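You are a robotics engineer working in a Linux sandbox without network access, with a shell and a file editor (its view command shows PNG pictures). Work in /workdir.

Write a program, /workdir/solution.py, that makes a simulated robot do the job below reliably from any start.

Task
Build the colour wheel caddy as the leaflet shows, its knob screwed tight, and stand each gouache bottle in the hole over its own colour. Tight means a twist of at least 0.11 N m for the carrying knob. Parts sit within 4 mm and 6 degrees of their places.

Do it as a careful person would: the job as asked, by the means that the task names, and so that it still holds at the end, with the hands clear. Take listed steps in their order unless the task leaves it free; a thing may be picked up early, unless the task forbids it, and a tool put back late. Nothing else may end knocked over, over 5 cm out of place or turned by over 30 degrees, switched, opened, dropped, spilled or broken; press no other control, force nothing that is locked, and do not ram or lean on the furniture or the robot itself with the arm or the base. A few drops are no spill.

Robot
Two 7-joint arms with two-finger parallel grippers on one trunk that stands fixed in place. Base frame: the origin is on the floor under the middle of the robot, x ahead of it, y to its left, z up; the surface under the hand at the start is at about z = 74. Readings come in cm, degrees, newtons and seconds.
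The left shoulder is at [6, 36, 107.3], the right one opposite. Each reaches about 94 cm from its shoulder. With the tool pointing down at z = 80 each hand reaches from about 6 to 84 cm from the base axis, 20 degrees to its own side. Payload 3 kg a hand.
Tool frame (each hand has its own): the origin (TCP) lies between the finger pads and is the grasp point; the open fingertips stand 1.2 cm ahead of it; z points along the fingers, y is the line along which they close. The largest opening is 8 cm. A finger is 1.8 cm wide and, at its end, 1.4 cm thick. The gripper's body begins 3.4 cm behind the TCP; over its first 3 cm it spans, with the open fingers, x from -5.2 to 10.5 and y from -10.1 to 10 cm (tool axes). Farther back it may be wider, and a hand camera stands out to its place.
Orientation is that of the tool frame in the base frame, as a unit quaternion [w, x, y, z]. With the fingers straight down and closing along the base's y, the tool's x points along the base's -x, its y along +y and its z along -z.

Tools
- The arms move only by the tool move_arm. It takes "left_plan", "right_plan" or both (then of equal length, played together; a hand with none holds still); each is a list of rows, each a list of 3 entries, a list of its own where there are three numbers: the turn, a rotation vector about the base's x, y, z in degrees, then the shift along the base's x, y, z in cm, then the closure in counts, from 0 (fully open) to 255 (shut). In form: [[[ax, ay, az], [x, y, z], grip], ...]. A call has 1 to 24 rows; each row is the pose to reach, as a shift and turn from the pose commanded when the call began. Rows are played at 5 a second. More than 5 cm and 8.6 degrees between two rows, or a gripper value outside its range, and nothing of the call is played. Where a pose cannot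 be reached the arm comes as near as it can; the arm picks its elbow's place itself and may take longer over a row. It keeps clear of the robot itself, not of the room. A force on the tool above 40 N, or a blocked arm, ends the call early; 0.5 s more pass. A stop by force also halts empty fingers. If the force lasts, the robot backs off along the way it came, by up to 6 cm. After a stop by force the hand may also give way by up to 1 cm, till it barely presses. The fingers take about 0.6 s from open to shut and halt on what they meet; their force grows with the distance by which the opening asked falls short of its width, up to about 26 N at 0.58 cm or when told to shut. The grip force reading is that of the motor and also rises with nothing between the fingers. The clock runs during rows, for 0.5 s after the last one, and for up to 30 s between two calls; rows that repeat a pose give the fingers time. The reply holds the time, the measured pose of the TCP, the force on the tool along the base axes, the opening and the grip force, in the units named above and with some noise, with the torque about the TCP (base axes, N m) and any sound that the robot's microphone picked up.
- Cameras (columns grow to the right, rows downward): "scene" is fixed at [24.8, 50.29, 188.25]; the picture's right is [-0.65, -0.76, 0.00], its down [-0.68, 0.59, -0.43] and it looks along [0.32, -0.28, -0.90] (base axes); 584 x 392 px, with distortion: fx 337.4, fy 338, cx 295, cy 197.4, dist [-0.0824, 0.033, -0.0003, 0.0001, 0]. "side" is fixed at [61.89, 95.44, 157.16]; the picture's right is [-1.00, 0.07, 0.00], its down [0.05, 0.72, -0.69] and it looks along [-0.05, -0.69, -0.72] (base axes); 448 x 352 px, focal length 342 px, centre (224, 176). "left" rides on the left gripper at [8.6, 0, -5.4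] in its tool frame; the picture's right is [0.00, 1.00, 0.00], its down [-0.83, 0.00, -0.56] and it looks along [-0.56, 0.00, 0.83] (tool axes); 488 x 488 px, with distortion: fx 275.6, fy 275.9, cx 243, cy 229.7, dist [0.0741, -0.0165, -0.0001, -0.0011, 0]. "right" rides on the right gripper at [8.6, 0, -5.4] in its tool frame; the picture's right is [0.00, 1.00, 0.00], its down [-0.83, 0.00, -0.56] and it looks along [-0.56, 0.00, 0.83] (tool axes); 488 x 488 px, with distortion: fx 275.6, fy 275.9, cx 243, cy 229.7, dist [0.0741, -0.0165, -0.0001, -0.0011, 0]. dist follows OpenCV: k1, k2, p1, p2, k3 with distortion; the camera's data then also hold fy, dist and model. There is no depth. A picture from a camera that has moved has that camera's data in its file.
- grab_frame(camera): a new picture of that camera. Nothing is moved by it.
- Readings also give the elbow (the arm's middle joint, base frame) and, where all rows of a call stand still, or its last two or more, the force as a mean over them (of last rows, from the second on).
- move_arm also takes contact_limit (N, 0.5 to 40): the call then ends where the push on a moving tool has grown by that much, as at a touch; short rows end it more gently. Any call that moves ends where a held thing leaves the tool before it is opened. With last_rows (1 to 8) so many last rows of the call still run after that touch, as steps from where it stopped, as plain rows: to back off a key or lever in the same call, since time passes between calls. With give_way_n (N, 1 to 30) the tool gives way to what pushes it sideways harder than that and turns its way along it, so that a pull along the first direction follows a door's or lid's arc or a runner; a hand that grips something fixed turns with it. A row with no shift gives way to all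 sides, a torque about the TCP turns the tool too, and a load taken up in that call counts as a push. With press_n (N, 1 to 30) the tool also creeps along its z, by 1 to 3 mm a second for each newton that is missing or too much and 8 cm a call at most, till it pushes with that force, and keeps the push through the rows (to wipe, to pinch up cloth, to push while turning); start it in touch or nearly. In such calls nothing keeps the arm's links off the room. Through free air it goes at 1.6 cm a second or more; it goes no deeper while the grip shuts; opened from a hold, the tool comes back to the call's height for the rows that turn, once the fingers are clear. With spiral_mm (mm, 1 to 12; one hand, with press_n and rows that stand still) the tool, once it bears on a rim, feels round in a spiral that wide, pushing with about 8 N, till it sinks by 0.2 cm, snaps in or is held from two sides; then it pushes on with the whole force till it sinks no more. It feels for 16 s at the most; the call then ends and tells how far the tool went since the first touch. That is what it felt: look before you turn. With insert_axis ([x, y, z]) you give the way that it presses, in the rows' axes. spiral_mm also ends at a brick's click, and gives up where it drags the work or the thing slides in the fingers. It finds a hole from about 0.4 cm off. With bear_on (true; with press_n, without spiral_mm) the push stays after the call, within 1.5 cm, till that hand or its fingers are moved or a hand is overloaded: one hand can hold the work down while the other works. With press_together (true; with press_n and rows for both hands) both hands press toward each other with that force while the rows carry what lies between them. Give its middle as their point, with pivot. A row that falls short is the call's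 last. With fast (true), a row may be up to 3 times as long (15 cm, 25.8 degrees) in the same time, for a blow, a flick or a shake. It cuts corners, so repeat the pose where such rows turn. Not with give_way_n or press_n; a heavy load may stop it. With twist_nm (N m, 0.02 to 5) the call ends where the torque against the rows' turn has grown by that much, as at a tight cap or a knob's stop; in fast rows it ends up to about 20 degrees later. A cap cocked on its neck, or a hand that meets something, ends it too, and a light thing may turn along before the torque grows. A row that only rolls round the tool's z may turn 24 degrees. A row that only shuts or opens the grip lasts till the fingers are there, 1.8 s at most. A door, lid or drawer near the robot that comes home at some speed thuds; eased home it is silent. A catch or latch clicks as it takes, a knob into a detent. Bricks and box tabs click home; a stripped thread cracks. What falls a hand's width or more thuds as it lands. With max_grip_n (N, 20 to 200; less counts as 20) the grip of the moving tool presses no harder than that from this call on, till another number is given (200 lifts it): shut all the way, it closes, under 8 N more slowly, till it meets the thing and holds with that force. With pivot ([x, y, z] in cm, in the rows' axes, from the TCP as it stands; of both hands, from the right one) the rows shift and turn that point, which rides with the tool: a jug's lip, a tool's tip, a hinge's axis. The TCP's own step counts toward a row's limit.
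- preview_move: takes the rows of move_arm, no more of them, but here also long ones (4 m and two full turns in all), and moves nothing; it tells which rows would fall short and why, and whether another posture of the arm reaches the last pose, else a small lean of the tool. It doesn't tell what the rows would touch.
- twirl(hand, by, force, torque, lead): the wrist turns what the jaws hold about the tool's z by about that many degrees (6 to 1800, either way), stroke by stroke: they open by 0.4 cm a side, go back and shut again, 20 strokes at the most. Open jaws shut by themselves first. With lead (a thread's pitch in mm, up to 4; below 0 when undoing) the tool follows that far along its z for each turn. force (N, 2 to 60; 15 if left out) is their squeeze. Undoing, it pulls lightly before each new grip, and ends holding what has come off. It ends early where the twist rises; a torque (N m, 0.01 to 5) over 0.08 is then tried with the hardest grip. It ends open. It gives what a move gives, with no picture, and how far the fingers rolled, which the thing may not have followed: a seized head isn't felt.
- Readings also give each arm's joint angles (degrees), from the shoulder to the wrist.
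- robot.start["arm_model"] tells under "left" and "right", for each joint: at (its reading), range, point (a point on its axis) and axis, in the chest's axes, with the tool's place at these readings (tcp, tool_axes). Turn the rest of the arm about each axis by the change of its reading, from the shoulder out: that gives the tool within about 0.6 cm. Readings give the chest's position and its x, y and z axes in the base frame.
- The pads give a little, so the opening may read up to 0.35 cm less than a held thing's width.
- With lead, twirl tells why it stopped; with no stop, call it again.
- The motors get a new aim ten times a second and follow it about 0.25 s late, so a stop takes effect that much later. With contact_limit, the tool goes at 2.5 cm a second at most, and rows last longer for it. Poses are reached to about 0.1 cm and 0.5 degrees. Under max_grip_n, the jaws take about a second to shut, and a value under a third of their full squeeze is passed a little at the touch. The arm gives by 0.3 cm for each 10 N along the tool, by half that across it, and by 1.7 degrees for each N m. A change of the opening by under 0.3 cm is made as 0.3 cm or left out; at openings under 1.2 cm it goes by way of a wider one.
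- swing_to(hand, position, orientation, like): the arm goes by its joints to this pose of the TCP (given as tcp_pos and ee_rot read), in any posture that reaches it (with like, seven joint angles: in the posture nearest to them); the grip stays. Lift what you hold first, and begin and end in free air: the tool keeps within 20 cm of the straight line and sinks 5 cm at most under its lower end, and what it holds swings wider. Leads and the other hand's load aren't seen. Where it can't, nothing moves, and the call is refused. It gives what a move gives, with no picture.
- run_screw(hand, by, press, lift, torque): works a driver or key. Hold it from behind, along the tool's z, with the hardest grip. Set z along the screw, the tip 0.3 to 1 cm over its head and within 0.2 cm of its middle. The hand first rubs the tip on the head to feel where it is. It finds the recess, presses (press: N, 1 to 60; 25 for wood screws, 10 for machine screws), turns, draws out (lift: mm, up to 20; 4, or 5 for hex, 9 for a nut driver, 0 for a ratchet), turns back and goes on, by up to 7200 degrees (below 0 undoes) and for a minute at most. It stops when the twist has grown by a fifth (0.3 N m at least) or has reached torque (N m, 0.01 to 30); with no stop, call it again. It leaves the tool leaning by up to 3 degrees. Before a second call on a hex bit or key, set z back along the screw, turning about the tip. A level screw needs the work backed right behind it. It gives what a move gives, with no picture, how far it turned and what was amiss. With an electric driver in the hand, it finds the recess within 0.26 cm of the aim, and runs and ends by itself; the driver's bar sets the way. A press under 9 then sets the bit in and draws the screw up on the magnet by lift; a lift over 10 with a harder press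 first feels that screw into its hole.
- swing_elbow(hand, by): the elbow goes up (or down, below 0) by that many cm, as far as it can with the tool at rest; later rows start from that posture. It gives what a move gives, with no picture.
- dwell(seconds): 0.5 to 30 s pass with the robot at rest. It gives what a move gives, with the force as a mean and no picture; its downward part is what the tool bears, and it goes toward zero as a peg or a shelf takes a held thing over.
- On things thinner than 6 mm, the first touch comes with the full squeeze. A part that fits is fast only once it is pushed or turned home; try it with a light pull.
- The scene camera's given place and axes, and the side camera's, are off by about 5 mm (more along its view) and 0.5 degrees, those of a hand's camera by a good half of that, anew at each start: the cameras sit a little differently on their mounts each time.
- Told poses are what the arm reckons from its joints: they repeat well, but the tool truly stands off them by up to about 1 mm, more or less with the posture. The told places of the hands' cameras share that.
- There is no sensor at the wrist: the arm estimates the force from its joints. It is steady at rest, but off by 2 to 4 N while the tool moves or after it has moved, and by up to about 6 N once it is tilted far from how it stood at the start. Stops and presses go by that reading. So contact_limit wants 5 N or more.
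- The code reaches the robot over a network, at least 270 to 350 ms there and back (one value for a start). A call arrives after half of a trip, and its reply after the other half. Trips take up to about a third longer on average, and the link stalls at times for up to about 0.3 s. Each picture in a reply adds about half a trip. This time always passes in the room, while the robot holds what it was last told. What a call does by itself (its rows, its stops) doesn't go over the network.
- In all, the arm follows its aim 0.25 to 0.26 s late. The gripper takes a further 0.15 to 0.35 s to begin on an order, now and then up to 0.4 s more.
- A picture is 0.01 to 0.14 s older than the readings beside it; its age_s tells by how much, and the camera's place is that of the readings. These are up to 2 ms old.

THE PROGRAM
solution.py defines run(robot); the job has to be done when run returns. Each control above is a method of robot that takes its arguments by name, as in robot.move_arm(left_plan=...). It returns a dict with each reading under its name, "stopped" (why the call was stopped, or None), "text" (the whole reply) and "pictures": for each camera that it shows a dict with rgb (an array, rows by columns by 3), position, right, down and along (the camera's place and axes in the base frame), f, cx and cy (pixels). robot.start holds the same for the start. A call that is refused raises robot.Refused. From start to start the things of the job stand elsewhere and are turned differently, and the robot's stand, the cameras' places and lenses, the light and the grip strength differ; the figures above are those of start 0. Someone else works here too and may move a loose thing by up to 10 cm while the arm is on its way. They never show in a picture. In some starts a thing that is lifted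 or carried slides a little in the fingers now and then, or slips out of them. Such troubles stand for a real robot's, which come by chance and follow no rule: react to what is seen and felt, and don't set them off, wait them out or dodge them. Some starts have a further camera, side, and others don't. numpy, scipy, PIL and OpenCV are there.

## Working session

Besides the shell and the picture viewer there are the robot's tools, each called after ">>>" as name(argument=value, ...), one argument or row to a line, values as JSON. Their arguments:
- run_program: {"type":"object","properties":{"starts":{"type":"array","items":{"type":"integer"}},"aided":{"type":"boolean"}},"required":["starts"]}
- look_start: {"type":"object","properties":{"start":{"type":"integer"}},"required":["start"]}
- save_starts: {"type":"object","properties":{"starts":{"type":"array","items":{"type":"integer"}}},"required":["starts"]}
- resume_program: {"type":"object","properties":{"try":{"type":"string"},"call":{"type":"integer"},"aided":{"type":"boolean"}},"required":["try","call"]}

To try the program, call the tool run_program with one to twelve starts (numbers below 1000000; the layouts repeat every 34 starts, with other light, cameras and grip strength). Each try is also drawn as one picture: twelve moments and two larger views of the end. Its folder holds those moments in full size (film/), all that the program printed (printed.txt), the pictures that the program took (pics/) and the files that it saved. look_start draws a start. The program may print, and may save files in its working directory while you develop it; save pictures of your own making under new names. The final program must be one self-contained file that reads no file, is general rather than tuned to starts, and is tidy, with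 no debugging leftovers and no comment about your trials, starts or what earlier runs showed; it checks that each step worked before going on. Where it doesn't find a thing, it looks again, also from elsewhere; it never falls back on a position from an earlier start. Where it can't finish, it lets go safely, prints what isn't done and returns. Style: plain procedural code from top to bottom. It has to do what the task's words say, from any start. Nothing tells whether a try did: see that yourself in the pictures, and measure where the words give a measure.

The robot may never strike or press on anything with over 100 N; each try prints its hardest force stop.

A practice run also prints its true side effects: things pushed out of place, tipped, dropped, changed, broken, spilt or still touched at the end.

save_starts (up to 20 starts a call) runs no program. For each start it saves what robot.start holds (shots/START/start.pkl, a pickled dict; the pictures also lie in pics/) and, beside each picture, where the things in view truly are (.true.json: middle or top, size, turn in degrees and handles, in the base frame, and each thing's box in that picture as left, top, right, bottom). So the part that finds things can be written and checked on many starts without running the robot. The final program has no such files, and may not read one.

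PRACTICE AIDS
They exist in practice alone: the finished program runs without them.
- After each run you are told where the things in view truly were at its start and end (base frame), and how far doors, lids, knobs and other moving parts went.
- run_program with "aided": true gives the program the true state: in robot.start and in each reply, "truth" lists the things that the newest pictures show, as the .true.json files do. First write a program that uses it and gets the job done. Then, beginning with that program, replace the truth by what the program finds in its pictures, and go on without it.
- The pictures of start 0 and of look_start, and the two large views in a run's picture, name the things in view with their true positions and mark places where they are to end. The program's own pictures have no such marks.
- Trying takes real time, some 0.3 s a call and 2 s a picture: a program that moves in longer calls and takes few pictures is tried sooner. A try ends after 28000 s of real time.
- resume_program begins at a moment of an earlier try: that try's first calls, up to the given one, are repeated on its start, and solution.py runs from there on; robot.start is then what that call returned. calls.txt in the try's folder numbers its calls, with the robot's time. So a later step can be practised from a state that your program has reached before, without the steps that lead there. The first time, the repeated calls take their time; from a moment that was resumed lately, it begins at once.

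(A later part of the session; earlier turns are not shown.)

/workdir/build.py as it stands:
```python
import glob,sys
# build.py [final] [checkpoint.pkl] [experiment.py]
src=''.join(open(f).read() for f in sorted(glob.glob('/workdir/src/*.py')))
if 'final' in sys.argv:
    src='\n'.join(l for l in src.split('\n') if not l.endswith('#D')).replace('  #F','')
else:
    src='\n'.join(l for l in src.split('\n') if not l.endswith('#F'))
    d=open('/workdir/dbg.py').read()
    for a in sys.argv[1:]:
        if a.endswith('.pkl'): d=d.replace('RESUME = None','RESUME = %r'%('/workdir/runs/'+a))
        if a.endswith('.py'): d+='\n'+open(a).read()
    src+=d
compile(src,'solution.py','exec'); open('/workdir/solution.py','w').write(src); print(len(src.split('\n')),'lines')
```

```bash
cd /workdir && awk '$1>=712 && $1<=740' runs/060_start266/log.txt | grep -v "travel\|look\|swing" | cut -c1-330; awk '$1>=224 && $1<=236' runs/060_start276/log.txt | cut -c1-330;  awk '$1>=412 && $1<=421' runs/060_start274/log.txt | cut -c1-200
```

```text
 712 t1421.8 r1922 follow bottle pink [ 58.84 -15.91  75.89] moved [-0.   -0.01 -0.03] tilt 89.7 score 0.68 TRUE[pink e[ 0.04 -0.11 -0.01] tilt 89.7/90]
 712 t1421.8 r1949 PLAN roll aside bottle pink [ 58.84 -15.91  75.88] {'cost': (-7.807915037945228), 'hand': 'right', 'P': ([ 57.74, -14.79,  78.88]), 'shift': ([-2.86, -2.8 , -0.  ]), 'bite': (-0.021447023770974738), 'width': 1.8} [ 0.24  0.24 -0.94]
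 714 t1455.1 r1967 move_arm {} r [57.78, -14.74, 82.87] F [-2.4, 0.3, -0.4] w 7.95  
 715 t1457.2 r1968 move_arm {} r [57.75, -14.74, 82.87] F [-2.34, 0.72, -0.28] w 1.8  
 716 t1459.2 r1969 move_arm {'contact_limit': 6} r [57.8, -14.81, 79.88] F [0.1, -0.5, 1.0] w 1.8  
 717 t1463.1 r1974 move_arm {'contact_limit': 6} r [57.74, -14.81, 78.83] F [-1.0, 1.1, 0.6] w 1.8 STOP stopped in row 15 (right hand): the force on the tool changed by as much as was asked; the commanded pose now lies on the row's line, as far along as the tool got 
 718 t1464.6 r1977 move_arm {} r [57.73, -14.82, 78.82] F [-0.3, -0.2, -1.0] w 1.8 STOP stopped in row 3 (right hand): the force on the tool passed its limit at 40 N (the readings are from after the stop); the commanded pose is now the measured one {'stops so far': '1, the hardest at 40 N'}
 719 t1468.3 r1981 move_arm {'contact_limit': 18} r [56.3, -16.2, 78.82] F [-1.0, 0.7, 0.0] w 1.8  {'stops so far': '1, the hardest at 40 N'}
 720 t1471.9 r1984 move_arm {'contact_limit': 18} r [54.9, -17.61, 78.86] F [-0.1, 0.0, 0.7] w 1.8  {'stops so far': '1, the hardest at 40 N'}
 721 t1473.8 r1985 move_arm {} r [54.9, -17.64, 83.82] F [-0.5, 0.2, -0.3] w 1.8  {'stops so far': '1, the hardest at 40 N'}
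 721 t1473.8 r1985 CHECKPOINT ['blue']
 722 t1476.1 r1986 move_arm {} r [54.91, -17.64, 83.79] F [-0.37, 0.36, -0.4] w 7.95  {'stops so far': '1, the hardest at 40 N'}
 723 t1477.4 r1987 move_arm {} r [54.89, -17.66, 88.53] F [0.8, 0.7, -1.0] w 7.95  {'stops so far': '1, the hardest at 40 N'}
 729 t1490.4 r1997 follow bottle pink [ 58.85 -15.9   75.92] moved [1.43 1.44 0.03] tilt 89.5 score 0.65 TRUE[pink e[ 0.05 -0.1   0.02] tilt 89.5/90]
 729 t1490.4 r2024 PLAN roll aside bottle pink [ 58.85 -15.9   75.88] {'cost': (-7.799713124416313), 'hand': 'right', 'P': ([ 57.75, -14.78,  78.88]), 'shift': ([-2.86, -2.8 , -0.  ]), 'bite': (-0.02144702377103158), 'width': 1.8} [ 0.24  0.24 -0.94]
 731 t1523.8 r2041 move_arm {} r [57.73, -14.78, 82.83] F [0.8, 0.1, -0.7] w 7.95  {'stops so far': '1, the hardest at 40 N'}
 732 t1525.9 r2043 move_arm {} r [57.72, -14.78, 82.86] F [0.7, 0.14, -0.72] w 1.85  {'stops so far': '1, the hardest at 40 N'}
 733 t1527.9 r2044 move_arm {'contact_limit': 6} r [57.79, -14.76, 79.9] F [0.1, -0.1, -0.2] w 1.85  {'stops so far': '1, the hardest at 40 N'}
 734 t1531.9 r2048 move_arm {'contact_limit': 6} r [57.74, -14.77, 78.83] F [0.4, -0.2, -0.5] w 1.85 STOP stopped in row 16 (right hand): the force on the tool changed by as much as was asked; the commanded pose now lies on the row's line, as far along as the tool got {'stops so far': '1, the hardest at 40 N'}
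 735 t1533.3 r2052 move_arm {} r [57.78, -14.74, 78.82] F [0.1, 0.8, 6.3] w 1.85  {'stops so far': '1, the hardest at 40 N'}
 736 t1537.0 r2061 move_arm {'contact_limit': 18} r [56.28, -16.13, 78.51] F [1.5, -0.2, -0.3] w 1.85  {'stops so far': '1, the hardest at 40 N'}
 737 t1540.6 r2064 move_arm {'contact_limit': 18} r [54.93, -17.52, 78.81] F [0.0, 0.1, -0.4] w 1.85  {'stops so far': '1, the hardest at 40 N'}
 738 t1542.6 r2065 move_arm {} r [54.92, -17.55, 83.84] F [0.4, 0.5, -0.7] w 1.85  {'stops so far': '1, the hardest at 40 N'}
 738 t1542.6 r2065 CHECKPOINT ['blue']
 739 t1544.9 r2066 move_arm {} r [54.93, -17.55, 83.82] F [0.37, 0.53, -0.76] w 7.95  {'stops so far': '1, the hardest at 40 N'}
 740 t1546.2 r2067 move_arm {} r [54.9, -17.6, 88.45] F [-0.3, -1.2, -0.1] w 7.95  {'stops so far': '1, the hardest at 40 N'}
 224 t 413.8 r 560 move_arm {}  
 224 t 413.8 r 560 travel left [77.93 25.92 84.85] level 13.5 detour 0 lean 0 room 2.8 q [  8.  43.   0.  82.   0.  55. -11.]
 225 t 417.4 r 562 swing_to {'hand': 'left'} l [77.91, 25.9, 88.57] F [0.4, 0.7, -1.0] w 7.96  
 226 t 418.6 r 563 move_arm {} l [77.93, 25.9, 84.82] F [0.2, 1.1, -0.2] w 7.96  
 227 t 418.6 r 564 look left
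 227 t 418.6 r 564 follow plate None [77.95 25.88 75.17] moved [ 0.02 -0.04  0.02] tilt 0.0 score 0.99 TRUE[guide e[-0.05 -0.02  0.04] tilt 0.0/0]
 228 t 421.0 r 565 move_arm {} l [77.95, 25.9, 78.92] F [0.6, 0.7, -0.6] w 4.56  
 229 t 421.0 r 566 look left
 229 t 421.0 r 566 follow plate None [77.96 25.88 75.15] moved [ 0.01  0.01 -0.02] tilt 0.0 score 0.95 TRUE[guide e[-0.04 -0.02  0.02] tilt 0.0/0]
 230 t 424.2 r 569 move_arm {'contact_limit': 9} l [77.97, 25.92, 76.4] F [0.2, -1.1, 1.5] w 4.56  
 231 t 424.2 r 571 look left
 231 t 424.2 r 571 at grip [-0.  0. -0.] 0.90 TRUE[guide e[-0.05 -0.01  0.02] tilt 0.0/0] tcp err [0.01 0.04 0.07]
 232 t 426.1 r 577 move_arm {} l [77.94, 25.92, 76.4] F [-0.25, -1.05, 3.33] w 2.94 STOP stopped in row 1 (left hand): the force on the tool passed its limit at 40 N (the readings are from after the stop); the commanded pose is now the measured one {'stops so far': '1, the hardest at 40 N'}
 233 t 426.1 r 579 look left
 234 t 427.9 r 582 move_arm {} l [77.98, 25.9, 78.39] F [-0.5, -0.4, -2.0] w 2.94  {'stops so far': '1, the hardest at 40 N'}
 235 t 429.1 r 583 move_arm {} l [77.92, 25.91, 82.4] F [0.5, -1.2, -0.5] w 2.94  {'stops so far': '1, the hardest at 40 N'}
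 236 t 429.1 r 584 look left
 236 t 429.1 r 584 hold plate same 0.90 TRUE[guide e[0.03 0.02 0.04] tilt 0.2/0]
 236 t 429.1 r 585 release cost 0.07
 236 t 429.1 r 585 travel left [69.1   0.88 89.41] level 13.5 detour 0 lean 0 room 2.8 q [ 29.  42.  -0.  83.  -0.  55. -66.]
 412 t 770.8 r1138 move_arm {} r [64.49, -12.79, 82.97] F [0.84, -0.8, 1.71] w 2.35  
 413 t 770.8 r1139 look right
 414 t 772.4 r1141 move_arm {} r [64.45, -12.81, 84.92] F [2.0, -0.6, -1.4] w 2.35  
 415 t 773.6 r1142 move_arm {} r [64.44, -12.79, 88.97] F [1.0, -1.1, -0.2] w 2.35  
 416 t 773.6 r1143 look right
 416 t 773.6 r1143 hold bottle same 0.94 TRUE[red e[0.09 0.04 0.  ] tilt 0.4/0]
 416 t 773.6 r1143 release cost 0.30
 416 t 773.6 r1143 travel right [58.72  5.1  93.27] level 13.5 detour 0 lean 0 room 2.7 q [ 38.  21.   0. 115.   6.  25. -13.]
 417 t 775.4 r1144 move_arm {} r [64.44, -12.78, 95.8] F [0.3, -0.5, 0.0] w 2.35  
 418 t 776.8 r1146 swing_to {'hand': 'right'} r [58.71, 5.15, 95.8] F [0.4, -1.3, -0.9] w 2.35  
 419 t 777.8 r1146 move_arm {} r [58.75, 5.02, 93.34] F [0.7, -1.0, 0.2] w 2.35  
 420 t 777.8 r1147 look right
 420 t 777.8 r1147 hold bottle same 0.94 TRUE[red e[ 0.03 -0.01 -0.03] tilt 0.0/0]
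 420 t 777.8 r1147 plate [-0.05 -0.08  0.02] 3.88 score 0.33 156
 420 t 777.8 r1147 MISHAP the caddy is not where it was at call 420
 420 t 777.8 r1147 CHECKPOINT ['knob']
 420 t 777.8 r1147 release cost 0.14
 420 t 777.8 r1147 travel right [ 64.47 -12.77  87.96] level 13.5 detour 0 lean 0 room 2.8 q [ 22.  15.   0. 124.   3.  22.  -5.]
 421 t 779.5 r1149 move_arm {} r [58.72, 4.99, 95.78] F [1.0, -1.8, -0.7] w 2.35  
```

```bash
cd /workdir && python3 build.py && wc -l solution.py src/* && ls | head -100
```

```text
2336 lines
  2335 solution.py
   189 src/a_head.py
   172 src/b_vision.py
   477 src/c_find.py
   291 src/d_arm.py
   301 src/e_stock.py
   635 src/f_handle.py
   184 src/g_run.py
  4584 total
build.py
cal.pkl
caldata.pkl
cam.py
dbg.py
drops.py
e.py
e1.py
e2.py
e3.py
e4.py
e5.py
e6.py
e7.py
ed.py
exp
feelstat.py
kn.py
kn2.py
kn3.py
lay.py
lg.py
mis.sh
mont.py
off.py
pics
pm.py
runs
sh.py
shots
sm.sh
solution.py
src
src_bak10
src_bak11
src_bak12
src_bak13
src_bak8
start0
sv.py
t.py
t1.py
t10.py
t11.py
t12.py
t13.py
t14.py
t15.py
t16.py
t17.py
t18.py
t19.py
t2.py
t20.py
t21.py
t22.py
t23.py
t24.py
t25.py
t26.py
t27.py
t28.py
t3.py
t4.py
t40.py
t41.py
t42.py
t43.py
t44.py
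t45.py
t46.py
t47.py
t48.py
t49.py
t5.py
t50.py
t51.py
t52.py
t53.py
t54.py
t55.py
t56.py
t57.py
t58.py
t59.py
t6.py
t60.py
t61.py
t62.py
t63.py
t64.py
t7.py
t70.py
t71.py
t72.py
t73.py
t74.py
t75.py
t76.py
t77.py
```

```bash
cd /workdir && cat src/g_run.py
```

```text
# ---------------------------------------------------------------- the job

def inspect(thing):
    """Look closely at a thing that lies or is in doubt; false if it is not there."""
    views = look_at(middle(thing), 3, height=22)
    dump("inspect", (views, thing))  #D
    if views and not (follow(thing, views) and (thing["kind"] != "pillar" or thing["score"] > 0.45)):
        if thing["kind"] == "pillar":
            state["no pillar"].append(middle(thing))
        forget(thing)
        take_stock(views)
        return False
    for other in state["loose"]:
        if other is not thing and norm(middle(other) - middle(thing)) < 12 and len(in_sight(other, views)) > 1:
            follow(other, views)
    if thing["kind"] == "bottle":
        beside = on_grid(state["cloth"], point_on(thing, 7 * UP) + polar(3.5, np.arange(8) * 45.0)).max() > state["desk"] + 1
        thing["covered"] = beside or mean_likeness(side_colours(thing, views, others(thing), 5.5, 7), thing["paint"]) < 0.6
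    thing["inspected"] = True
    return True


def blockers(thing, planner):
    """The fewest things that have to go before a planner finds a plan for a thing; pillars come out again for what lies between them."""
    free = PILLARS * bool(on_base(thing) and "plate" not in state["built"])
    near = [t for t in others(thing) if t["kind"] in RIMS and ("slot" not in t or t["slot"] in free) and norm(middle(t) - middle(thing)) < 32]
    near.sort(key=lambda t: ("slot" not in t, -norm(middle(t) - middle(thing))))
    if not planner(thing, near):
        return []
    for other in list(near):
        fewer = [t for t in near if t is not other]
        if fewer and planner(thing, fewer):
            near = fewer
    return near


def cut_off():
    """The bottles that the filled caddy would make much harder to reach."""
    def ease(thing, things):
        return min(hold_costs(hand, levelled(thing), holds_on(thing), things, 8).min() for hand in HANDS)

    filled = [state["base"]] + [seat(slot) for slot in SLOTS]
    near = [t for t in loose("bottle") if not t.get("moves") and norm(t["c"] - state["base"]["c"]) < 35]
    return [t for t in near if ease(t, filled) > ease(t, caddy()) + 2.5]


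def choices(*groups):
    """Things with a planner to try on each: the wanted ones, those in their way, rolling, and last the awkward grips."""
    for wanted in groups:
        easy = [(thing, partial(plan_for, slots=slots, limit=AWKWARD)) for thing, slots in wanted]
        yield from easy
        for thing, planner in easy:
            for other in blockers(thing, planner):
                yield other, partial(plan_for, limit=AWKWARD)
        yield from ((thing, rolling_plan) for thing, _ in wanted if thing.get("rolls", 0) < 2)
        for thing, slots in wanted:
            for planner in (partial(plan_for, slots=slots), rolling_plan):
                yield thing, planner
                for other in blockers(thing, planner):
                    yield other, plan_for
                    yield from ((t, plan_for) for t in blockers(other, plan_for))
                    yield other, rolling_plan


def advance(slots):
    """Make one move, or take one look, that brings one of the slots nearer to being filled."""
    kind = kind_of(slots[0])
    things = sorted(loose(kind), key=lambda t: (
        len(t.get("tried", ())) // 2, not on_base(t), not t.get("moves"), not is_upright(t), t["score"] < 0.6))
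    wanted = [(t, [t["paint"]] if kind == "bottle" else slots) for t in things if kind != "bottle" or t["paint"] in slots]
    early = cut_off() if kind == "knob" else stray_plates() or [t for t in things if kind == "pillar" and on_base(t)]
    for thing, planner in choices([(t, slots * (t["kind"] == "pillar" and len(early) == 1)) for t in early], wanted):
        if not thing.get("inspected") and (tilt(thing) > 8 or thing["score"] < 0.6) and not inspect(thing):
            return
        plan = planner(thing)
        if plan:
            return carry_out(thing, plan) if "goal" in plan else roll_aside(thing, plan)
    for thing, _ in wanted:
        apart = norm(flat(middle(thing) - state["base"]["c"]))
        if not (thing.get("cramped") or on_base(thing)) and apart < 26:
            return thing.update(cramped=15 if apart < 14 else apart + 9)
    for thing in loose(kind) * (kind == "pillar"):
        state["no pillar"].append(middle(thing))
        forget(thing)
    if not lacking(kind):
        raise RuntimeError(f"there is no way to bring the {kind} to its place")
    search()


def carry_out(thing, plan):
    hand, goal = plan["hand"], plan["goal"]
    note("PLAN", thing["kind"], thing.get("paint"), middle(thing), "tilt %.0f" % tilt(thing), hand, plan["hold"], "cost %.1f" % plan["cost"], goal.get("slot"), goal["c"], tilt(goal).round())  #D
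    if "slot" in thing:
        state["built"].remove(thing.pop("slot"))
        state["loose"].append(thing)
    state["doubt"] = middle(thing)
    take(thing, plan)
    state["doubt"], state["fallen"] = None, None
    lift(hand)
    check_hold(hand)
    if "slot" in goal:
        put_in(hand, goal["slot"])
    else:
        set_down(hand, goal)


def recover():
    """After a mishap: free the hand, then see anew how the caddy and the things around the mishap are."""
    hand = max(HANDS, key=lambda h: norm(pose(h)[0] - park_place(h)))
    if state["held"]:
        put_aside(hand)
    place = pose(hand)[0] if state["doubt"] is None else state["doubt"]
    state["held"], state["doubt"] = None, None
    views = look_at(flat(place) + state["desk"] * UP, 4, height=31)
    find_lacking(views, [])
    views += check_caddy()
    take_stock(views, dropped=True)
    dump("recover", views)  #D


def build():
    """Work through the leaflet's steps, going back to any part that turns out not to sit."""
    mishaps, ready, troubled, checked = 0, False, False, 0
    ready = bool(RESUME)  #D
    for _ in range(140):
        if checkpoint(state["built"][-1:]):  #D
            return  #D
        done = next((k for k, step in enumerate(STEPS) if not set(step) <= set(state["built"])), len(STEPS))
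        try:
            if not ready:
                set_up()
                ready = True
            elif troubled:
                recover()
                troubled = False
            elif done > 2 and not state["tight"]:
                tighten()
            elif done in (0, 3, 4) and state["carries"] < 4 and norm(easier_place() - state["base"]["c"]) > 1.5:
                carry_caddy(easier_place())
            elif done == len(STEPS) and norm(state.get("caddy home", state["base"]["c"]) - state["base"]["c"]) > 3.2:
                carry_caddy(state["caddy home"])
            elif done in (1, len(STEPS)) and checked != done:
                check_caddy()
                checked = done
            elif done == len(STEPS):
                return
            else:
                checked = 0 if stray_plates() else min(checked, done)
                advance([slot for slot in STEPS[done] if slot not in state["built"]])
        except (RuntimeError, state["robot"].Refused) as mishap:
            note("MISHAP", mishap, "at call", DBG["n"], loud=1)  #D
            print("Mishap:", mishap)  #F
            mishaps, troubled = mishaps + (1 if ready else 8), ready
        if mishaps > MISHAP_LIMIT or state["surveys"] > 8:
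            return


def finish():
    """Let go of anything that is still held, and take both hands clear."""
    for hand in sorted(HANDS, key=lambda h: -norm(pose(h)[0] - park_place(h))):
        try:
            if state["held"] and state["held"]["hand"] == hand:
                lower_and_let_go(hand)
            park(hand)
        except (RuntimeError, state["robot"].Refused) as mishap:
            print("Mishap:", mishap)


def run(robot):
    state.update(robot=robot, reading=robot.start, held=None, fallen=None, doubt=None, built=[], tight=False, surveys=0, carries=0,
                 cloth=np.zeros(GRID.shape[:2], np.float32), grip={h: 0 for h in HANDS}, mounts={h: [] for h in HANDS})
    state["no pillar"] = []
    state["tints"] = {}  #D
    if resume(robot):  #D
        return build(), finish(), report()  #D
    state.update(arms=robot.start["arm_model"], chest=np.array(robot.start["chest position"]))
    build()
    finish()
    missing = [slot for slot in SLOTS if slot not in state["built"]]
    missing += ["the knob's tightening"] * (not state["tight"])
    print("Not done: " + ", ".join(missing) if missing else "The caddy is built and filled.")
    report()  #D
```

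```bash
cd /workdir && cat src/f_handle.py | sed -n 1,330p
```

```text
# ---------------------------------------------------------------- choosing a grip

def is_upright(thing):
    return tilt(thing) < 28


def grip_width(kind, height):
    radius = [r for a, b, r in STACK[kind] if a <= height][-1]
    return 2 * radius * state["scale"]


def grips(thing):
    """Ways to hold a thing, as (height on its axis, lean of the tool, how far the TCP stays back, slack)."""
    kind = thing["kind"]
    if kind == "plate":
        return [(1.25 + abs(lean) / 70, lean, 0, 1.6) for lean in (0, 8, -8, 15, -15)]
    if kind == "knob" and is_upright(thing):
        return [(KNOB_GRIP, 0, 0, slack) for slack in (1.8, 0.9)]
    if is_upright(thing):
        heights = {"pillar": (4.2, 4.5), "bottle": (9.0, 9.55)}[kind]
        leans = (0, 10, -10, 20, -20, 30, -30, 42, -42) + (52, -52, 62, -62) * (kind == "bottle")
        return [(h, lean, 0, slack) for h in heights for lean in leans for slack in (1.8, 0.9)]
    if kind == "pillar":
        return [(h, side * lean, polar(1, lean) @ [0.9, 1.08, 0] + 0.22 - 0.75 * state["scale"], slack)
                for h in (2.8, 4.1, 4.6) for side in (1, -1) for slack in (2.0, 0.9) for lean in (44, 48, 55, 65, 69, 75, 90)]
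    heights = (2.4, 5.1) if kind == "knob" else (1.3, 2.6) if thing.get("covered") else (1.3, 2.6, 5.9, 8.8)
    return [(h, side * lean, back, slack) for h in heights for side in (1, -1) for lean in (40, 52, 68, 75, 90, 105, 120, 132, 160)
            for back, slack in ((0.1, 2.0), (0.1, 0.9), (0.48, 2.0), (0.48, 0.9), (0.48, SNUG), (0.66, SNUG))]


def holds_on(thing):
    """Pairs of a grip and a spin about the thing's axis."""
    spins = np.arange(0, 360, 15) if abs(tilt(thing) - 90) > 20 else np.add.outer([0, 180], [0, 7, -7, 13, -13, 20, -20, 30, -30]).ravel()
    return [(grip, spin) for grip in grips(thing) for spin in spins]


def tool_poses(thing, holds):
    height, lean, back, _ = np.array([grip for grip, _ in holds], float).T
    spin, none = np.array([spin for _, spin in holds], float), np.zeros(len(holds))
    R = turn(np.c_[none, none, spin]) @ turn(np.c_[none, lean, none]) @ TOOL_DOWN
    P = state["scale"] * height[:, None] * UP - back[:, None] * unit(flat(R[:, :, 2]))
    return thing["c"] + P @ thing["R"].T, thing["R"] @ R


def hold_costs(hand, thing, holds, things, rise=0):
    P, R = tool_poses(thing, holds)
    widths = np.array([grip_width(thing["kind"], grip[0]) + grip[3] for grip, _ in holds])
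    cost = np.full(len(holds), np.inf)
    sensible = (R[:, 2, 2] < -0.2) & (np.abs(R[:, 2, 1]) < 0.55)
    for width in np.unique(widths[sensible]):
        k = sensible & (widths == width)
        cost[k] = pose_costs(hand, P[k], R[k], width, things, rise)
    for place, axes in thing.get("tried", ()):
        cost += 4 * np.exp(-(norm(P - middle(thing) - place) / 2) ** 2 - ((R - axes) ** 2).sum((1, 2)) / 0.2)
    blind = on_grid(state["cloth"], placed(P, R, np.outer([0.5, 0.8, 1.1], CAMERA_AT))).max(1) > state["desk"] + 1.5
    return cost + 6 * np.abs(R[:, 2, 1]) + (2 if is_upright(thing) else 6) * blind


def levelled(thing):
    """The same lying thing with its own y level."""
    axis = thing["R"][:, 2]
    if thing["kind"] == "plate" or abs(axis[2]) > 0.99:
        return thing
    return dict(thing, R=turn([0, 0, heading(axis)]) @ turn([0, tilt(thing), 0]))


def end_for_end(thing):
    return dict(thing, c=point_on(thing, [0, 0, length(thing["kind"])]), R=thing["R"] @ turn([0, 180, 0]))


def grip_cost(kind, grip, upright):
    height, lean, back, slack = grip
    off_middle = abs(height - 0.55 * length(kind)) * abs(np.sin(np.radians(lean)))
    slant = 0.02 * abs(lean) if upright else 0.01 * abs(abs(lean) - 90)
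    shallow = 0.5 * back + 3 * (back > 0.6 and kind != "pillar") + 0.5 * (height > length(kind) - 0.5)
    return 0.25 * off_middle + slant + shallow + 0.8 * (slack < 1) + 0.8 * (slack == SNUG)


def choose_grip(thing, goals, ignored, limit):
    """The best hand and hold that can both take a thing and bring it to one of the goals, or None."""
    rest = others(thing, *ignored)
    strays = solids_of([t for t in rest if "slot" not in t and t["kind"] != "base"])
    goals = [goal for goal in goals if solid_distance(rim_points(goal), strays).min() > 0]
    period = 90 if thing["kind"] == "plate" else 15
    holds, best = holds_on(thing), None
    senses = [thing, end_for_end(thing)] if thing["kind"] == "pillar" and not is_upright(thing) else [thing]
    for hand, sense in [(h, levelled(s)) for h in HANDS for s in senses]:
        if norm(flat(thing["c"] - shoulder(hand))) > 100:
            continue
        taking = hold_costs(hand, sense, holds, rest, 8) + [grip_cost(thing["kind"], grip, is_upright(thing)) for grip, _ in holds]
        options = {}
        for k in np.argsort(taking)[:np.isfinite(taking).sum()]:
            options.setdefault((holds[k][0][:3], holds[k][1] % period if period == 90 else 0), k)
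        for goal in goals if options else []:
            leaving = [((*grip, RELEASE_SLACK), spin + more) for grip, spin in options for more in range(0, 360, period)]
            placing = hold_costs(hand, goal, leaving, rest, 14 if "slot" in goal else 8).reshape(len(options), -1).min(1)
            total = taking[list(options.values())] + placing + 0.4 * (norm(pose(hand)[0] - park_place(hand)) < 2)
            if total.min() < (best["cost"] if best else limit):
                best = dict(cost=total.min(), hand=hand, hold=holds[list(options.values())[total.argmin()]], sense=sense, goal=goal)
    return best


def free_spots(thing):
    """Level places near the robot where a hand can set a thing down and take it again."""
    wider = 5.5 * (thing["kind"] == "plate")
    points = np.array([[x, y, 0.0] for x in np.arange(38, 57 + 3 * wider, 2) for y in np.arange(-30, 31 + 4 * wider, 2)])
    around = points[:, None] + np.r_[polar(6 + 0.8 * wider, np.arange(12) * 30.0), [[0, 0, 0]]]
    points[:, 2] = ground(points)
    level = (desk_floor(around) == points[:, 2:]).all(1) & (holder_distance(points) > 3 + 1.4 * wider)
    level &= on_grid(state["cloth"], around).max(1) < state["desk"] + 0.5
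    room = np.min([cylinder_distance(points + UP, *solid[:4]) for solid in solids_of(others(thing))], axis=0) - wider
    merit = np.where(level, np.minimum(room, 12.5) - 0.08 * norm(points[:, :2] - [46, 0]), -9)
    merit[norm(flat(points - middle(thing))) < 3] -= 3
    spots = []
    for k in np.argsort(-merit):
        if len(spots) < 3 and room[k] > 5.5 and merit[k] > 0 and all(norm(points[k] - s) > 9 for s in spots):
            spots.append(points[k])
    return spots


def stood_at(kind, spot):
    return make(kind, spot - state["scale"] * STACK[kind][0][0] * UP)


def laid_at(kind, spot, yaw, dip=0):
    """A thing that lies at a spot or, with its top end dipped, is about to."""
    thing = lying(kind, spot, yaw, 9 * (kind == "knob") - dip)
    return dict(thing, c=thing["c"] + (spot[2] - rim_points(thing)[:, 2].min()) * UP)


def plan_for(thing, ignored=(), slots=(), limit=np.inf):
    """The next move for a thing: into one of the slots if it can go there, else to stand or lie in the open."""
    kind, moves, upright = thing["kind"], thing.get("moves", 0), is_upright(thing)
    plans = [choose_grip(thing, [seat(slot) for slot in slots], ignored, limit)] if slots and (upright or kind == "plate") else []

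    def cheapest():
        return min((p for p in plans if p), key=lambda p: p["cost"], default=None)

    def consider(goals, detour):
        if not cheapest() or cheapest()["cost"] > detour + 1.5:
            plan = choose_grip(thing, goals, ignored, limit)
            plans.append(plan and dict(plan, cost=plan["cost"] + detour))

    spots = free_spots(thing) if moves < 6 else []
    consider([stood_at(kind, spot) for spot in spots], 4 + 4 * moves * upright)
    if kind != "plate" and not upright:
        consider([laid_at(kind, spot, yaw, 25 * (tilt(thing) > 135)) for spot in spots[:1] for yaw in (0, 180)], 8 + 4 * moves)
    return cheapest()


# ---------------------------------------------------------------- taking and carrying

def check_surroundings(thing, views):
    """Follow the loose things next to one that is about to be taken."""
    for other in list(state["loose"]):
        old = middle(other)
        if other is not thing and not other.get("faint") and norm(old - middle(thing)) < 20 and in_sight(other, views):
            if not follow(other, views) or norm(middle(other) - old) > 1:
                other["faint"], state["doubt"] = True, old
                raise RuntimeError(f"a {other['kind']} nearby may have moved")


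def take(thing, plan):
    hand, hold = plan["hand"], plan["hold"]
    thing.update(c=plan["sense"]["c"], R=plan["sense"]["R"])
    width = grip_width(thing["kind"], hold[0][0])
    by_cloth = on_grid(state["cloth"], point_on(thing, hold[0][0] * UP) + polar(4.5, np.arange(12) * 30.0)).max() > state["desk"] + 0.1
    wide = width + (SNUG if by_cloth and not is_upright(thing) else hold[0][3])
    points, room = hand_points(wide)

    def aim(above=0.0):
        P, R = (a[0] for a in tool_poses(thing, [hold]))
        tips, way = P + points[room < 0.2] @ R.T, UP - R[2, 1] * R[:, 1]
        return P + (above + max((support(tips) + 0.2 - tips[:, 2]).max(), 0)) * way / way[2], R

    def sight(slack):
        views.append(look(hand))
        gone = refine(thing, views[-1:], others(thing), slack)["score"] < 0.4 * thing["score"] * (len(views) > 1)
        there = not gone and follow(thing, views, slack) or len(views) > 1 and thing.get("covered")
        if not there or norm(aim()[0] - planned) > 1.2:
            raise RuntimeError(f"the {thing['kind']} is not where it was")

    (planned, R), views = aim(), []
    thing["tried"] = [*thing.get("tried", ()), (planned - middle(thing), R)]
    over = max(rim_points(thing)[:, 2].max() + 2.2 - planned[2], 2.5)
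    make_way_for(hand)
    widen(hand)
    travel(hand, aim(over)[0] + 6 * UP, R)
    sight(0.8)
    check_surroundings(thing, views)
    state["grip"][hand] = int(255 * (1 - wide / 8))
    free_move(hand, *aim(over), 1.6)
    sight(0.4)
    stopped = move(hand, *aim(), step=0.6, ease=2, contact_limit=9)
    if pose(hand)[0][2] - aim()[0][2] > 0.45:
        move(hand, *aim(over))
        raise RuntimeError(f"the fingers met something by the {thing['kind']} ({stopped})")
    views.append(look(hand))
    again = refine(thing, views, others(thing), 0.25)
    note("at grip", middle(again) - middle(thing), "%.2f" % again["score"], truth_error(again), "tcp err", pose(hand)[0] - aim()[0])  #D
    thing.update(laid_flat(again if again["score"] > 0.35 else thing))
    shut(hand)
    if not -0.45 < opening(hand) - width < 0.35:
        set_opening(hand, max(wide, opening(hand) + RELEASE_SLACK))
        move(hand, *aim(over))
        raise RuntimeError(f"the grip on the {thing['kind']} missed")
    held = in_tool(thing, views[-1]["P"], views[-1]["R"])
    square = turn_onto(held["R"][:, 2], held["R"][:, 2] * [1, 0, 1])
    gripped = point_on(held, hold[0][0] * UP)
    state["held"] = dict(held, c=gripped * [1, 0, 1] + square @ (held["c"] - gripped), R=square @ held["R"], width=opening(hand),
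                         hand=hand, tried=[], asides=0, home=make(thing["kind"], thing["c"], thing["R"]))
    forget(thing)
    view = look(hand)
    state["as seen"] = fit_in_hand(fit_in_hand(state["held"], view), view), view


def lift(hand):
    """Raise what was taken; a lying bottle is first drawn out from under the cloth."""
    P, R = pose(hand)
    thing = in_room(state["held"], P, R)
    under = on_grid(state["cloth"], point_on(thing, np.arange(3, 11)[:, None] * UP)).max() > state["desk"] + 1.5
    if thing["kind"] == "bottle" and not is_upright(thing) and under:
        points = np.r_[hand_points(opening(hand))[0], rim_points(state["held"])]
        ways = [P + 1.2 * UP + np.linspace(0, 1, 9)[:, None] * (rise * UP - far * unit(flat(thing["R"][:, 2])))
                for far, rise in ((8, 1), (8, 4), (6, 1), (6, 4), (4, 1), (4, 4), (2, 3))]
        for way in ways:
            if solid_distance(placed(way, np.tile(R, (9, 1, 1)), points), solids_of([t for t in all_things() if tilt(t) < 60])).min() > 0.6:
                free_move(hand, way[0], R, 0.6)
                free_move(hand, way[-1], R, 1)
                break
    free_move(hand, pose(hand)[0] + 2 * UP, R, 1)
    free_move(hand, pose(hand)[0] + 4 * UP, R, 2)


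def fit_in_hand(seed, view, slack=1.0, reaches=(8, 5, 3, 2, 2)):
    return fit(seed, [dict(view, P=np.zeros(3), R=np.eye(3))], slack * np.array([0.25, 0.15, 0.25]), slack * np.array([1, 3, 1]), reaches)


def sameness(thing, view, old_view):
    """How alike two pictures are within the outline of a thing in the hand, up to 1."""
    mask = np.zeros(view["image"].shape[:2], np.uint8)
    for a, b, r in STACK[thing["kind"]][thing["kind"] == "plate":]:
        rims = point_on(thing, np.concatenate([circle([0, 0, z], r, 16)[0] for z in (a, b)]))
        cv2.fillConvexPoly(mask, cv2.convexHull(project(view, view["P"] + rims @ view["R"].T).astype(np.int32)), 1)
    mask = cv2.erode(mask * (open_part(view) > 0), np.ones((9, 9))) > 0
    shades = [np.log(10 + v["image"]) for v in (view, old_view)]
    new, old = ((cv2.GaussianBlur(s, (0, 0), 1.2) - cv2.GaussianBlur(s, (0, 0), 2.4))[mask].ravel() for s in shades)
    return new @ old / (norm(new) * norm(old) + 1e-9)


def skin(thing, view):
    """The colours of points all over a thing in the hand, and which of them show."""
    stack, thing = STACK[thing["kind"]][thing["kind"] == "plate":], in_room(thing, view["P"], view["R"])
    rings = [(z, r) for a, b, r in stack for z in np.arange(a + 0.1, b, 0.2)]
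    rings += [(z, share * r) for a, b, r in stack for z in (a, b) for share in (0.3, 0.5, 0.7, 0.85)]
    local = np.concatenate([circle([0, 0, z], r, 24)[0] for z, r in rings])
    points, eye = point_on(thing, local), (camera(view)[0] - thing["c"]) @ thing["R"] / state["scale"]
    return np.log(10 + sample(view["image"], project(view, points))), faces(thing["kind"], local, eye) & sees(view, points)


def skin_match(old, new):
    """At about how many points two skins show the same colour."""
    change = (new[0] - old[0])[new[1] & old[1]]
    return np.exp(-4 * norm(change - np.median(change, axis=0)) ** 2).sum() if len(change) else 0.0


def check_hold(hand):
    """Take a picture, and follow the held thing if it has slid in the fingers since the last one."""
    held, (before, old_view), view = state["held"], state["as seen"], look(hand)

    def change(found):
        return norm(rim_points(found) - rim_points(before)).max()

    def gain(found):
        return fit_in_hand(found, view, 0.01, [2])["score"] - fit_in_hand(found, old_view, 0.01, [2])["score"]

    def match(found):
        return skin_match(skin(before, old_view), skin(found, view))

    def better(found, slides, sides, swings, pivot=(0, 1, 0)):
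        axis = before["R"][:, 2]
        fits = [fit_in_hand(dict(before, c=R @ (before["c"] + slide * axis + side * np.cross(axis, [0, 1, 0])), R=R @ before["R"]), view)
                for slide in slides for side in sides for R in turn(np.outer(swings, pivot))]
        fits = [fit_in_hand(t, view) for t in fits if t["score"] > 0.9 * found["score"] and gain(t) > enough]
        fits = [t for t in fits if t["score"] > max(1.12 * found["score"], 0.5) and match(t) > 0.8 * match(found)]
        return max(fits, key=lambda t: t["score"] * match(t), default=found)

    note("hold", held["kind"], "same %.2f" % sameness(before, view, old_view), truth_error(in_room(held, view["P"], view["R"])))  #D
    if sameness(before, view, old_view) > 0.65:
        state["as seen"] = before, view
        return view
    enough = max(0.6 + 2 * gain(before), 0.1)
    found = better(fit_in_hand(fit_in_hand(before, view), view), np.arange(-2.4, 2.5, 0.4), [0], [0])
    if held["kind"] == "plate" and found["score"] < 0.8 * before["score"]:
        found = better(found, np.arange(-1.2, 0.4, 0.3), [0], np.arange(-30, 31, 3), before["R"][:, 2])
    if change(found) > 0.35 or found["score"] < (0.92 if gain(found) > enough else 0.8) * before["score"]:
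        found = better(found, np.arange(-2.1, 2.2, 0.7), [0, -0.5, 0.5], [0, -8, 8, -18, 18, -30, 30, -44, 44, -58, 58])
    note("hold", held["kind"], "SLID" * int(gain(found) > enough), "%.2f" % change(found), middle(found) - middle(before), "turn", turn_vector(found["R"] @ before["R"].T), "score %.2f/%.2f gain %.2f/%.2f" % (found["score"], before["score"], gain(found), gain(before)), truth_error(in_room(held, view["P"], view["R"])))  #D
    if gain(found) > enough:
        dump("hold", (view, held, before, found, old_view))  #D
        spin = found["R"] @ before["R"].T
        state["held"], state["as seen"] = dict(held, c=found["c"] + spin @ (held["c"] - before["c"]), R=spin @ held["R"]), (found, view)
    return view


def tool_for(hand, goal, R):
    """The tool pose nearest to the axes R that brings the held thing to a goal."""
    held = state["held"]
    R = turn_onto(R @ held["R"][:, 2], goal["R"][:, 2]) @ R
    if held["kind"] == "plate":
        R = turn([0, 0, wrap(heading(goal["R"][:, 0]) - heading(R @ held["R"][:, 0]), 90)]) @ R
    P = goal["c"] - R @ held["c"]
    if not np.isfinite(pose_costs(hand, P[None] + 0.3 * UP, R[None], opening(hand), all_things(), leeway=0.3)[0]):
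        raise RuntimeError(f"the {goal['kind']} has shifted too far in the fingers")
    return P, R


def release_costs(hand, goal):
    """The costs, places and axes of the tool poses that bring the held thing to a goal."""
    held = state["held"]
    R = np.array([goal["R"] @ turn([0, 0, spin]) @ held["R"].T for spin in range(0, 360, 90 if held["kind"] == "plate" else 5)])
    P = goal["c"] - R @ held["c"]
    cost = pose_costs(hand, P + 0.1 * UP, R, held["width"] + RELEASE_SLACK - 0.1, all_things(), 14 if "slot" in goal else 8)
    return cost + 6 * np.abs(R[:, 2, 1]), P, R


def choose_release(hand, goal):
    cost, P, R = release_costs(hand, goal)
    if not np.isfinite(cost.min()):
```

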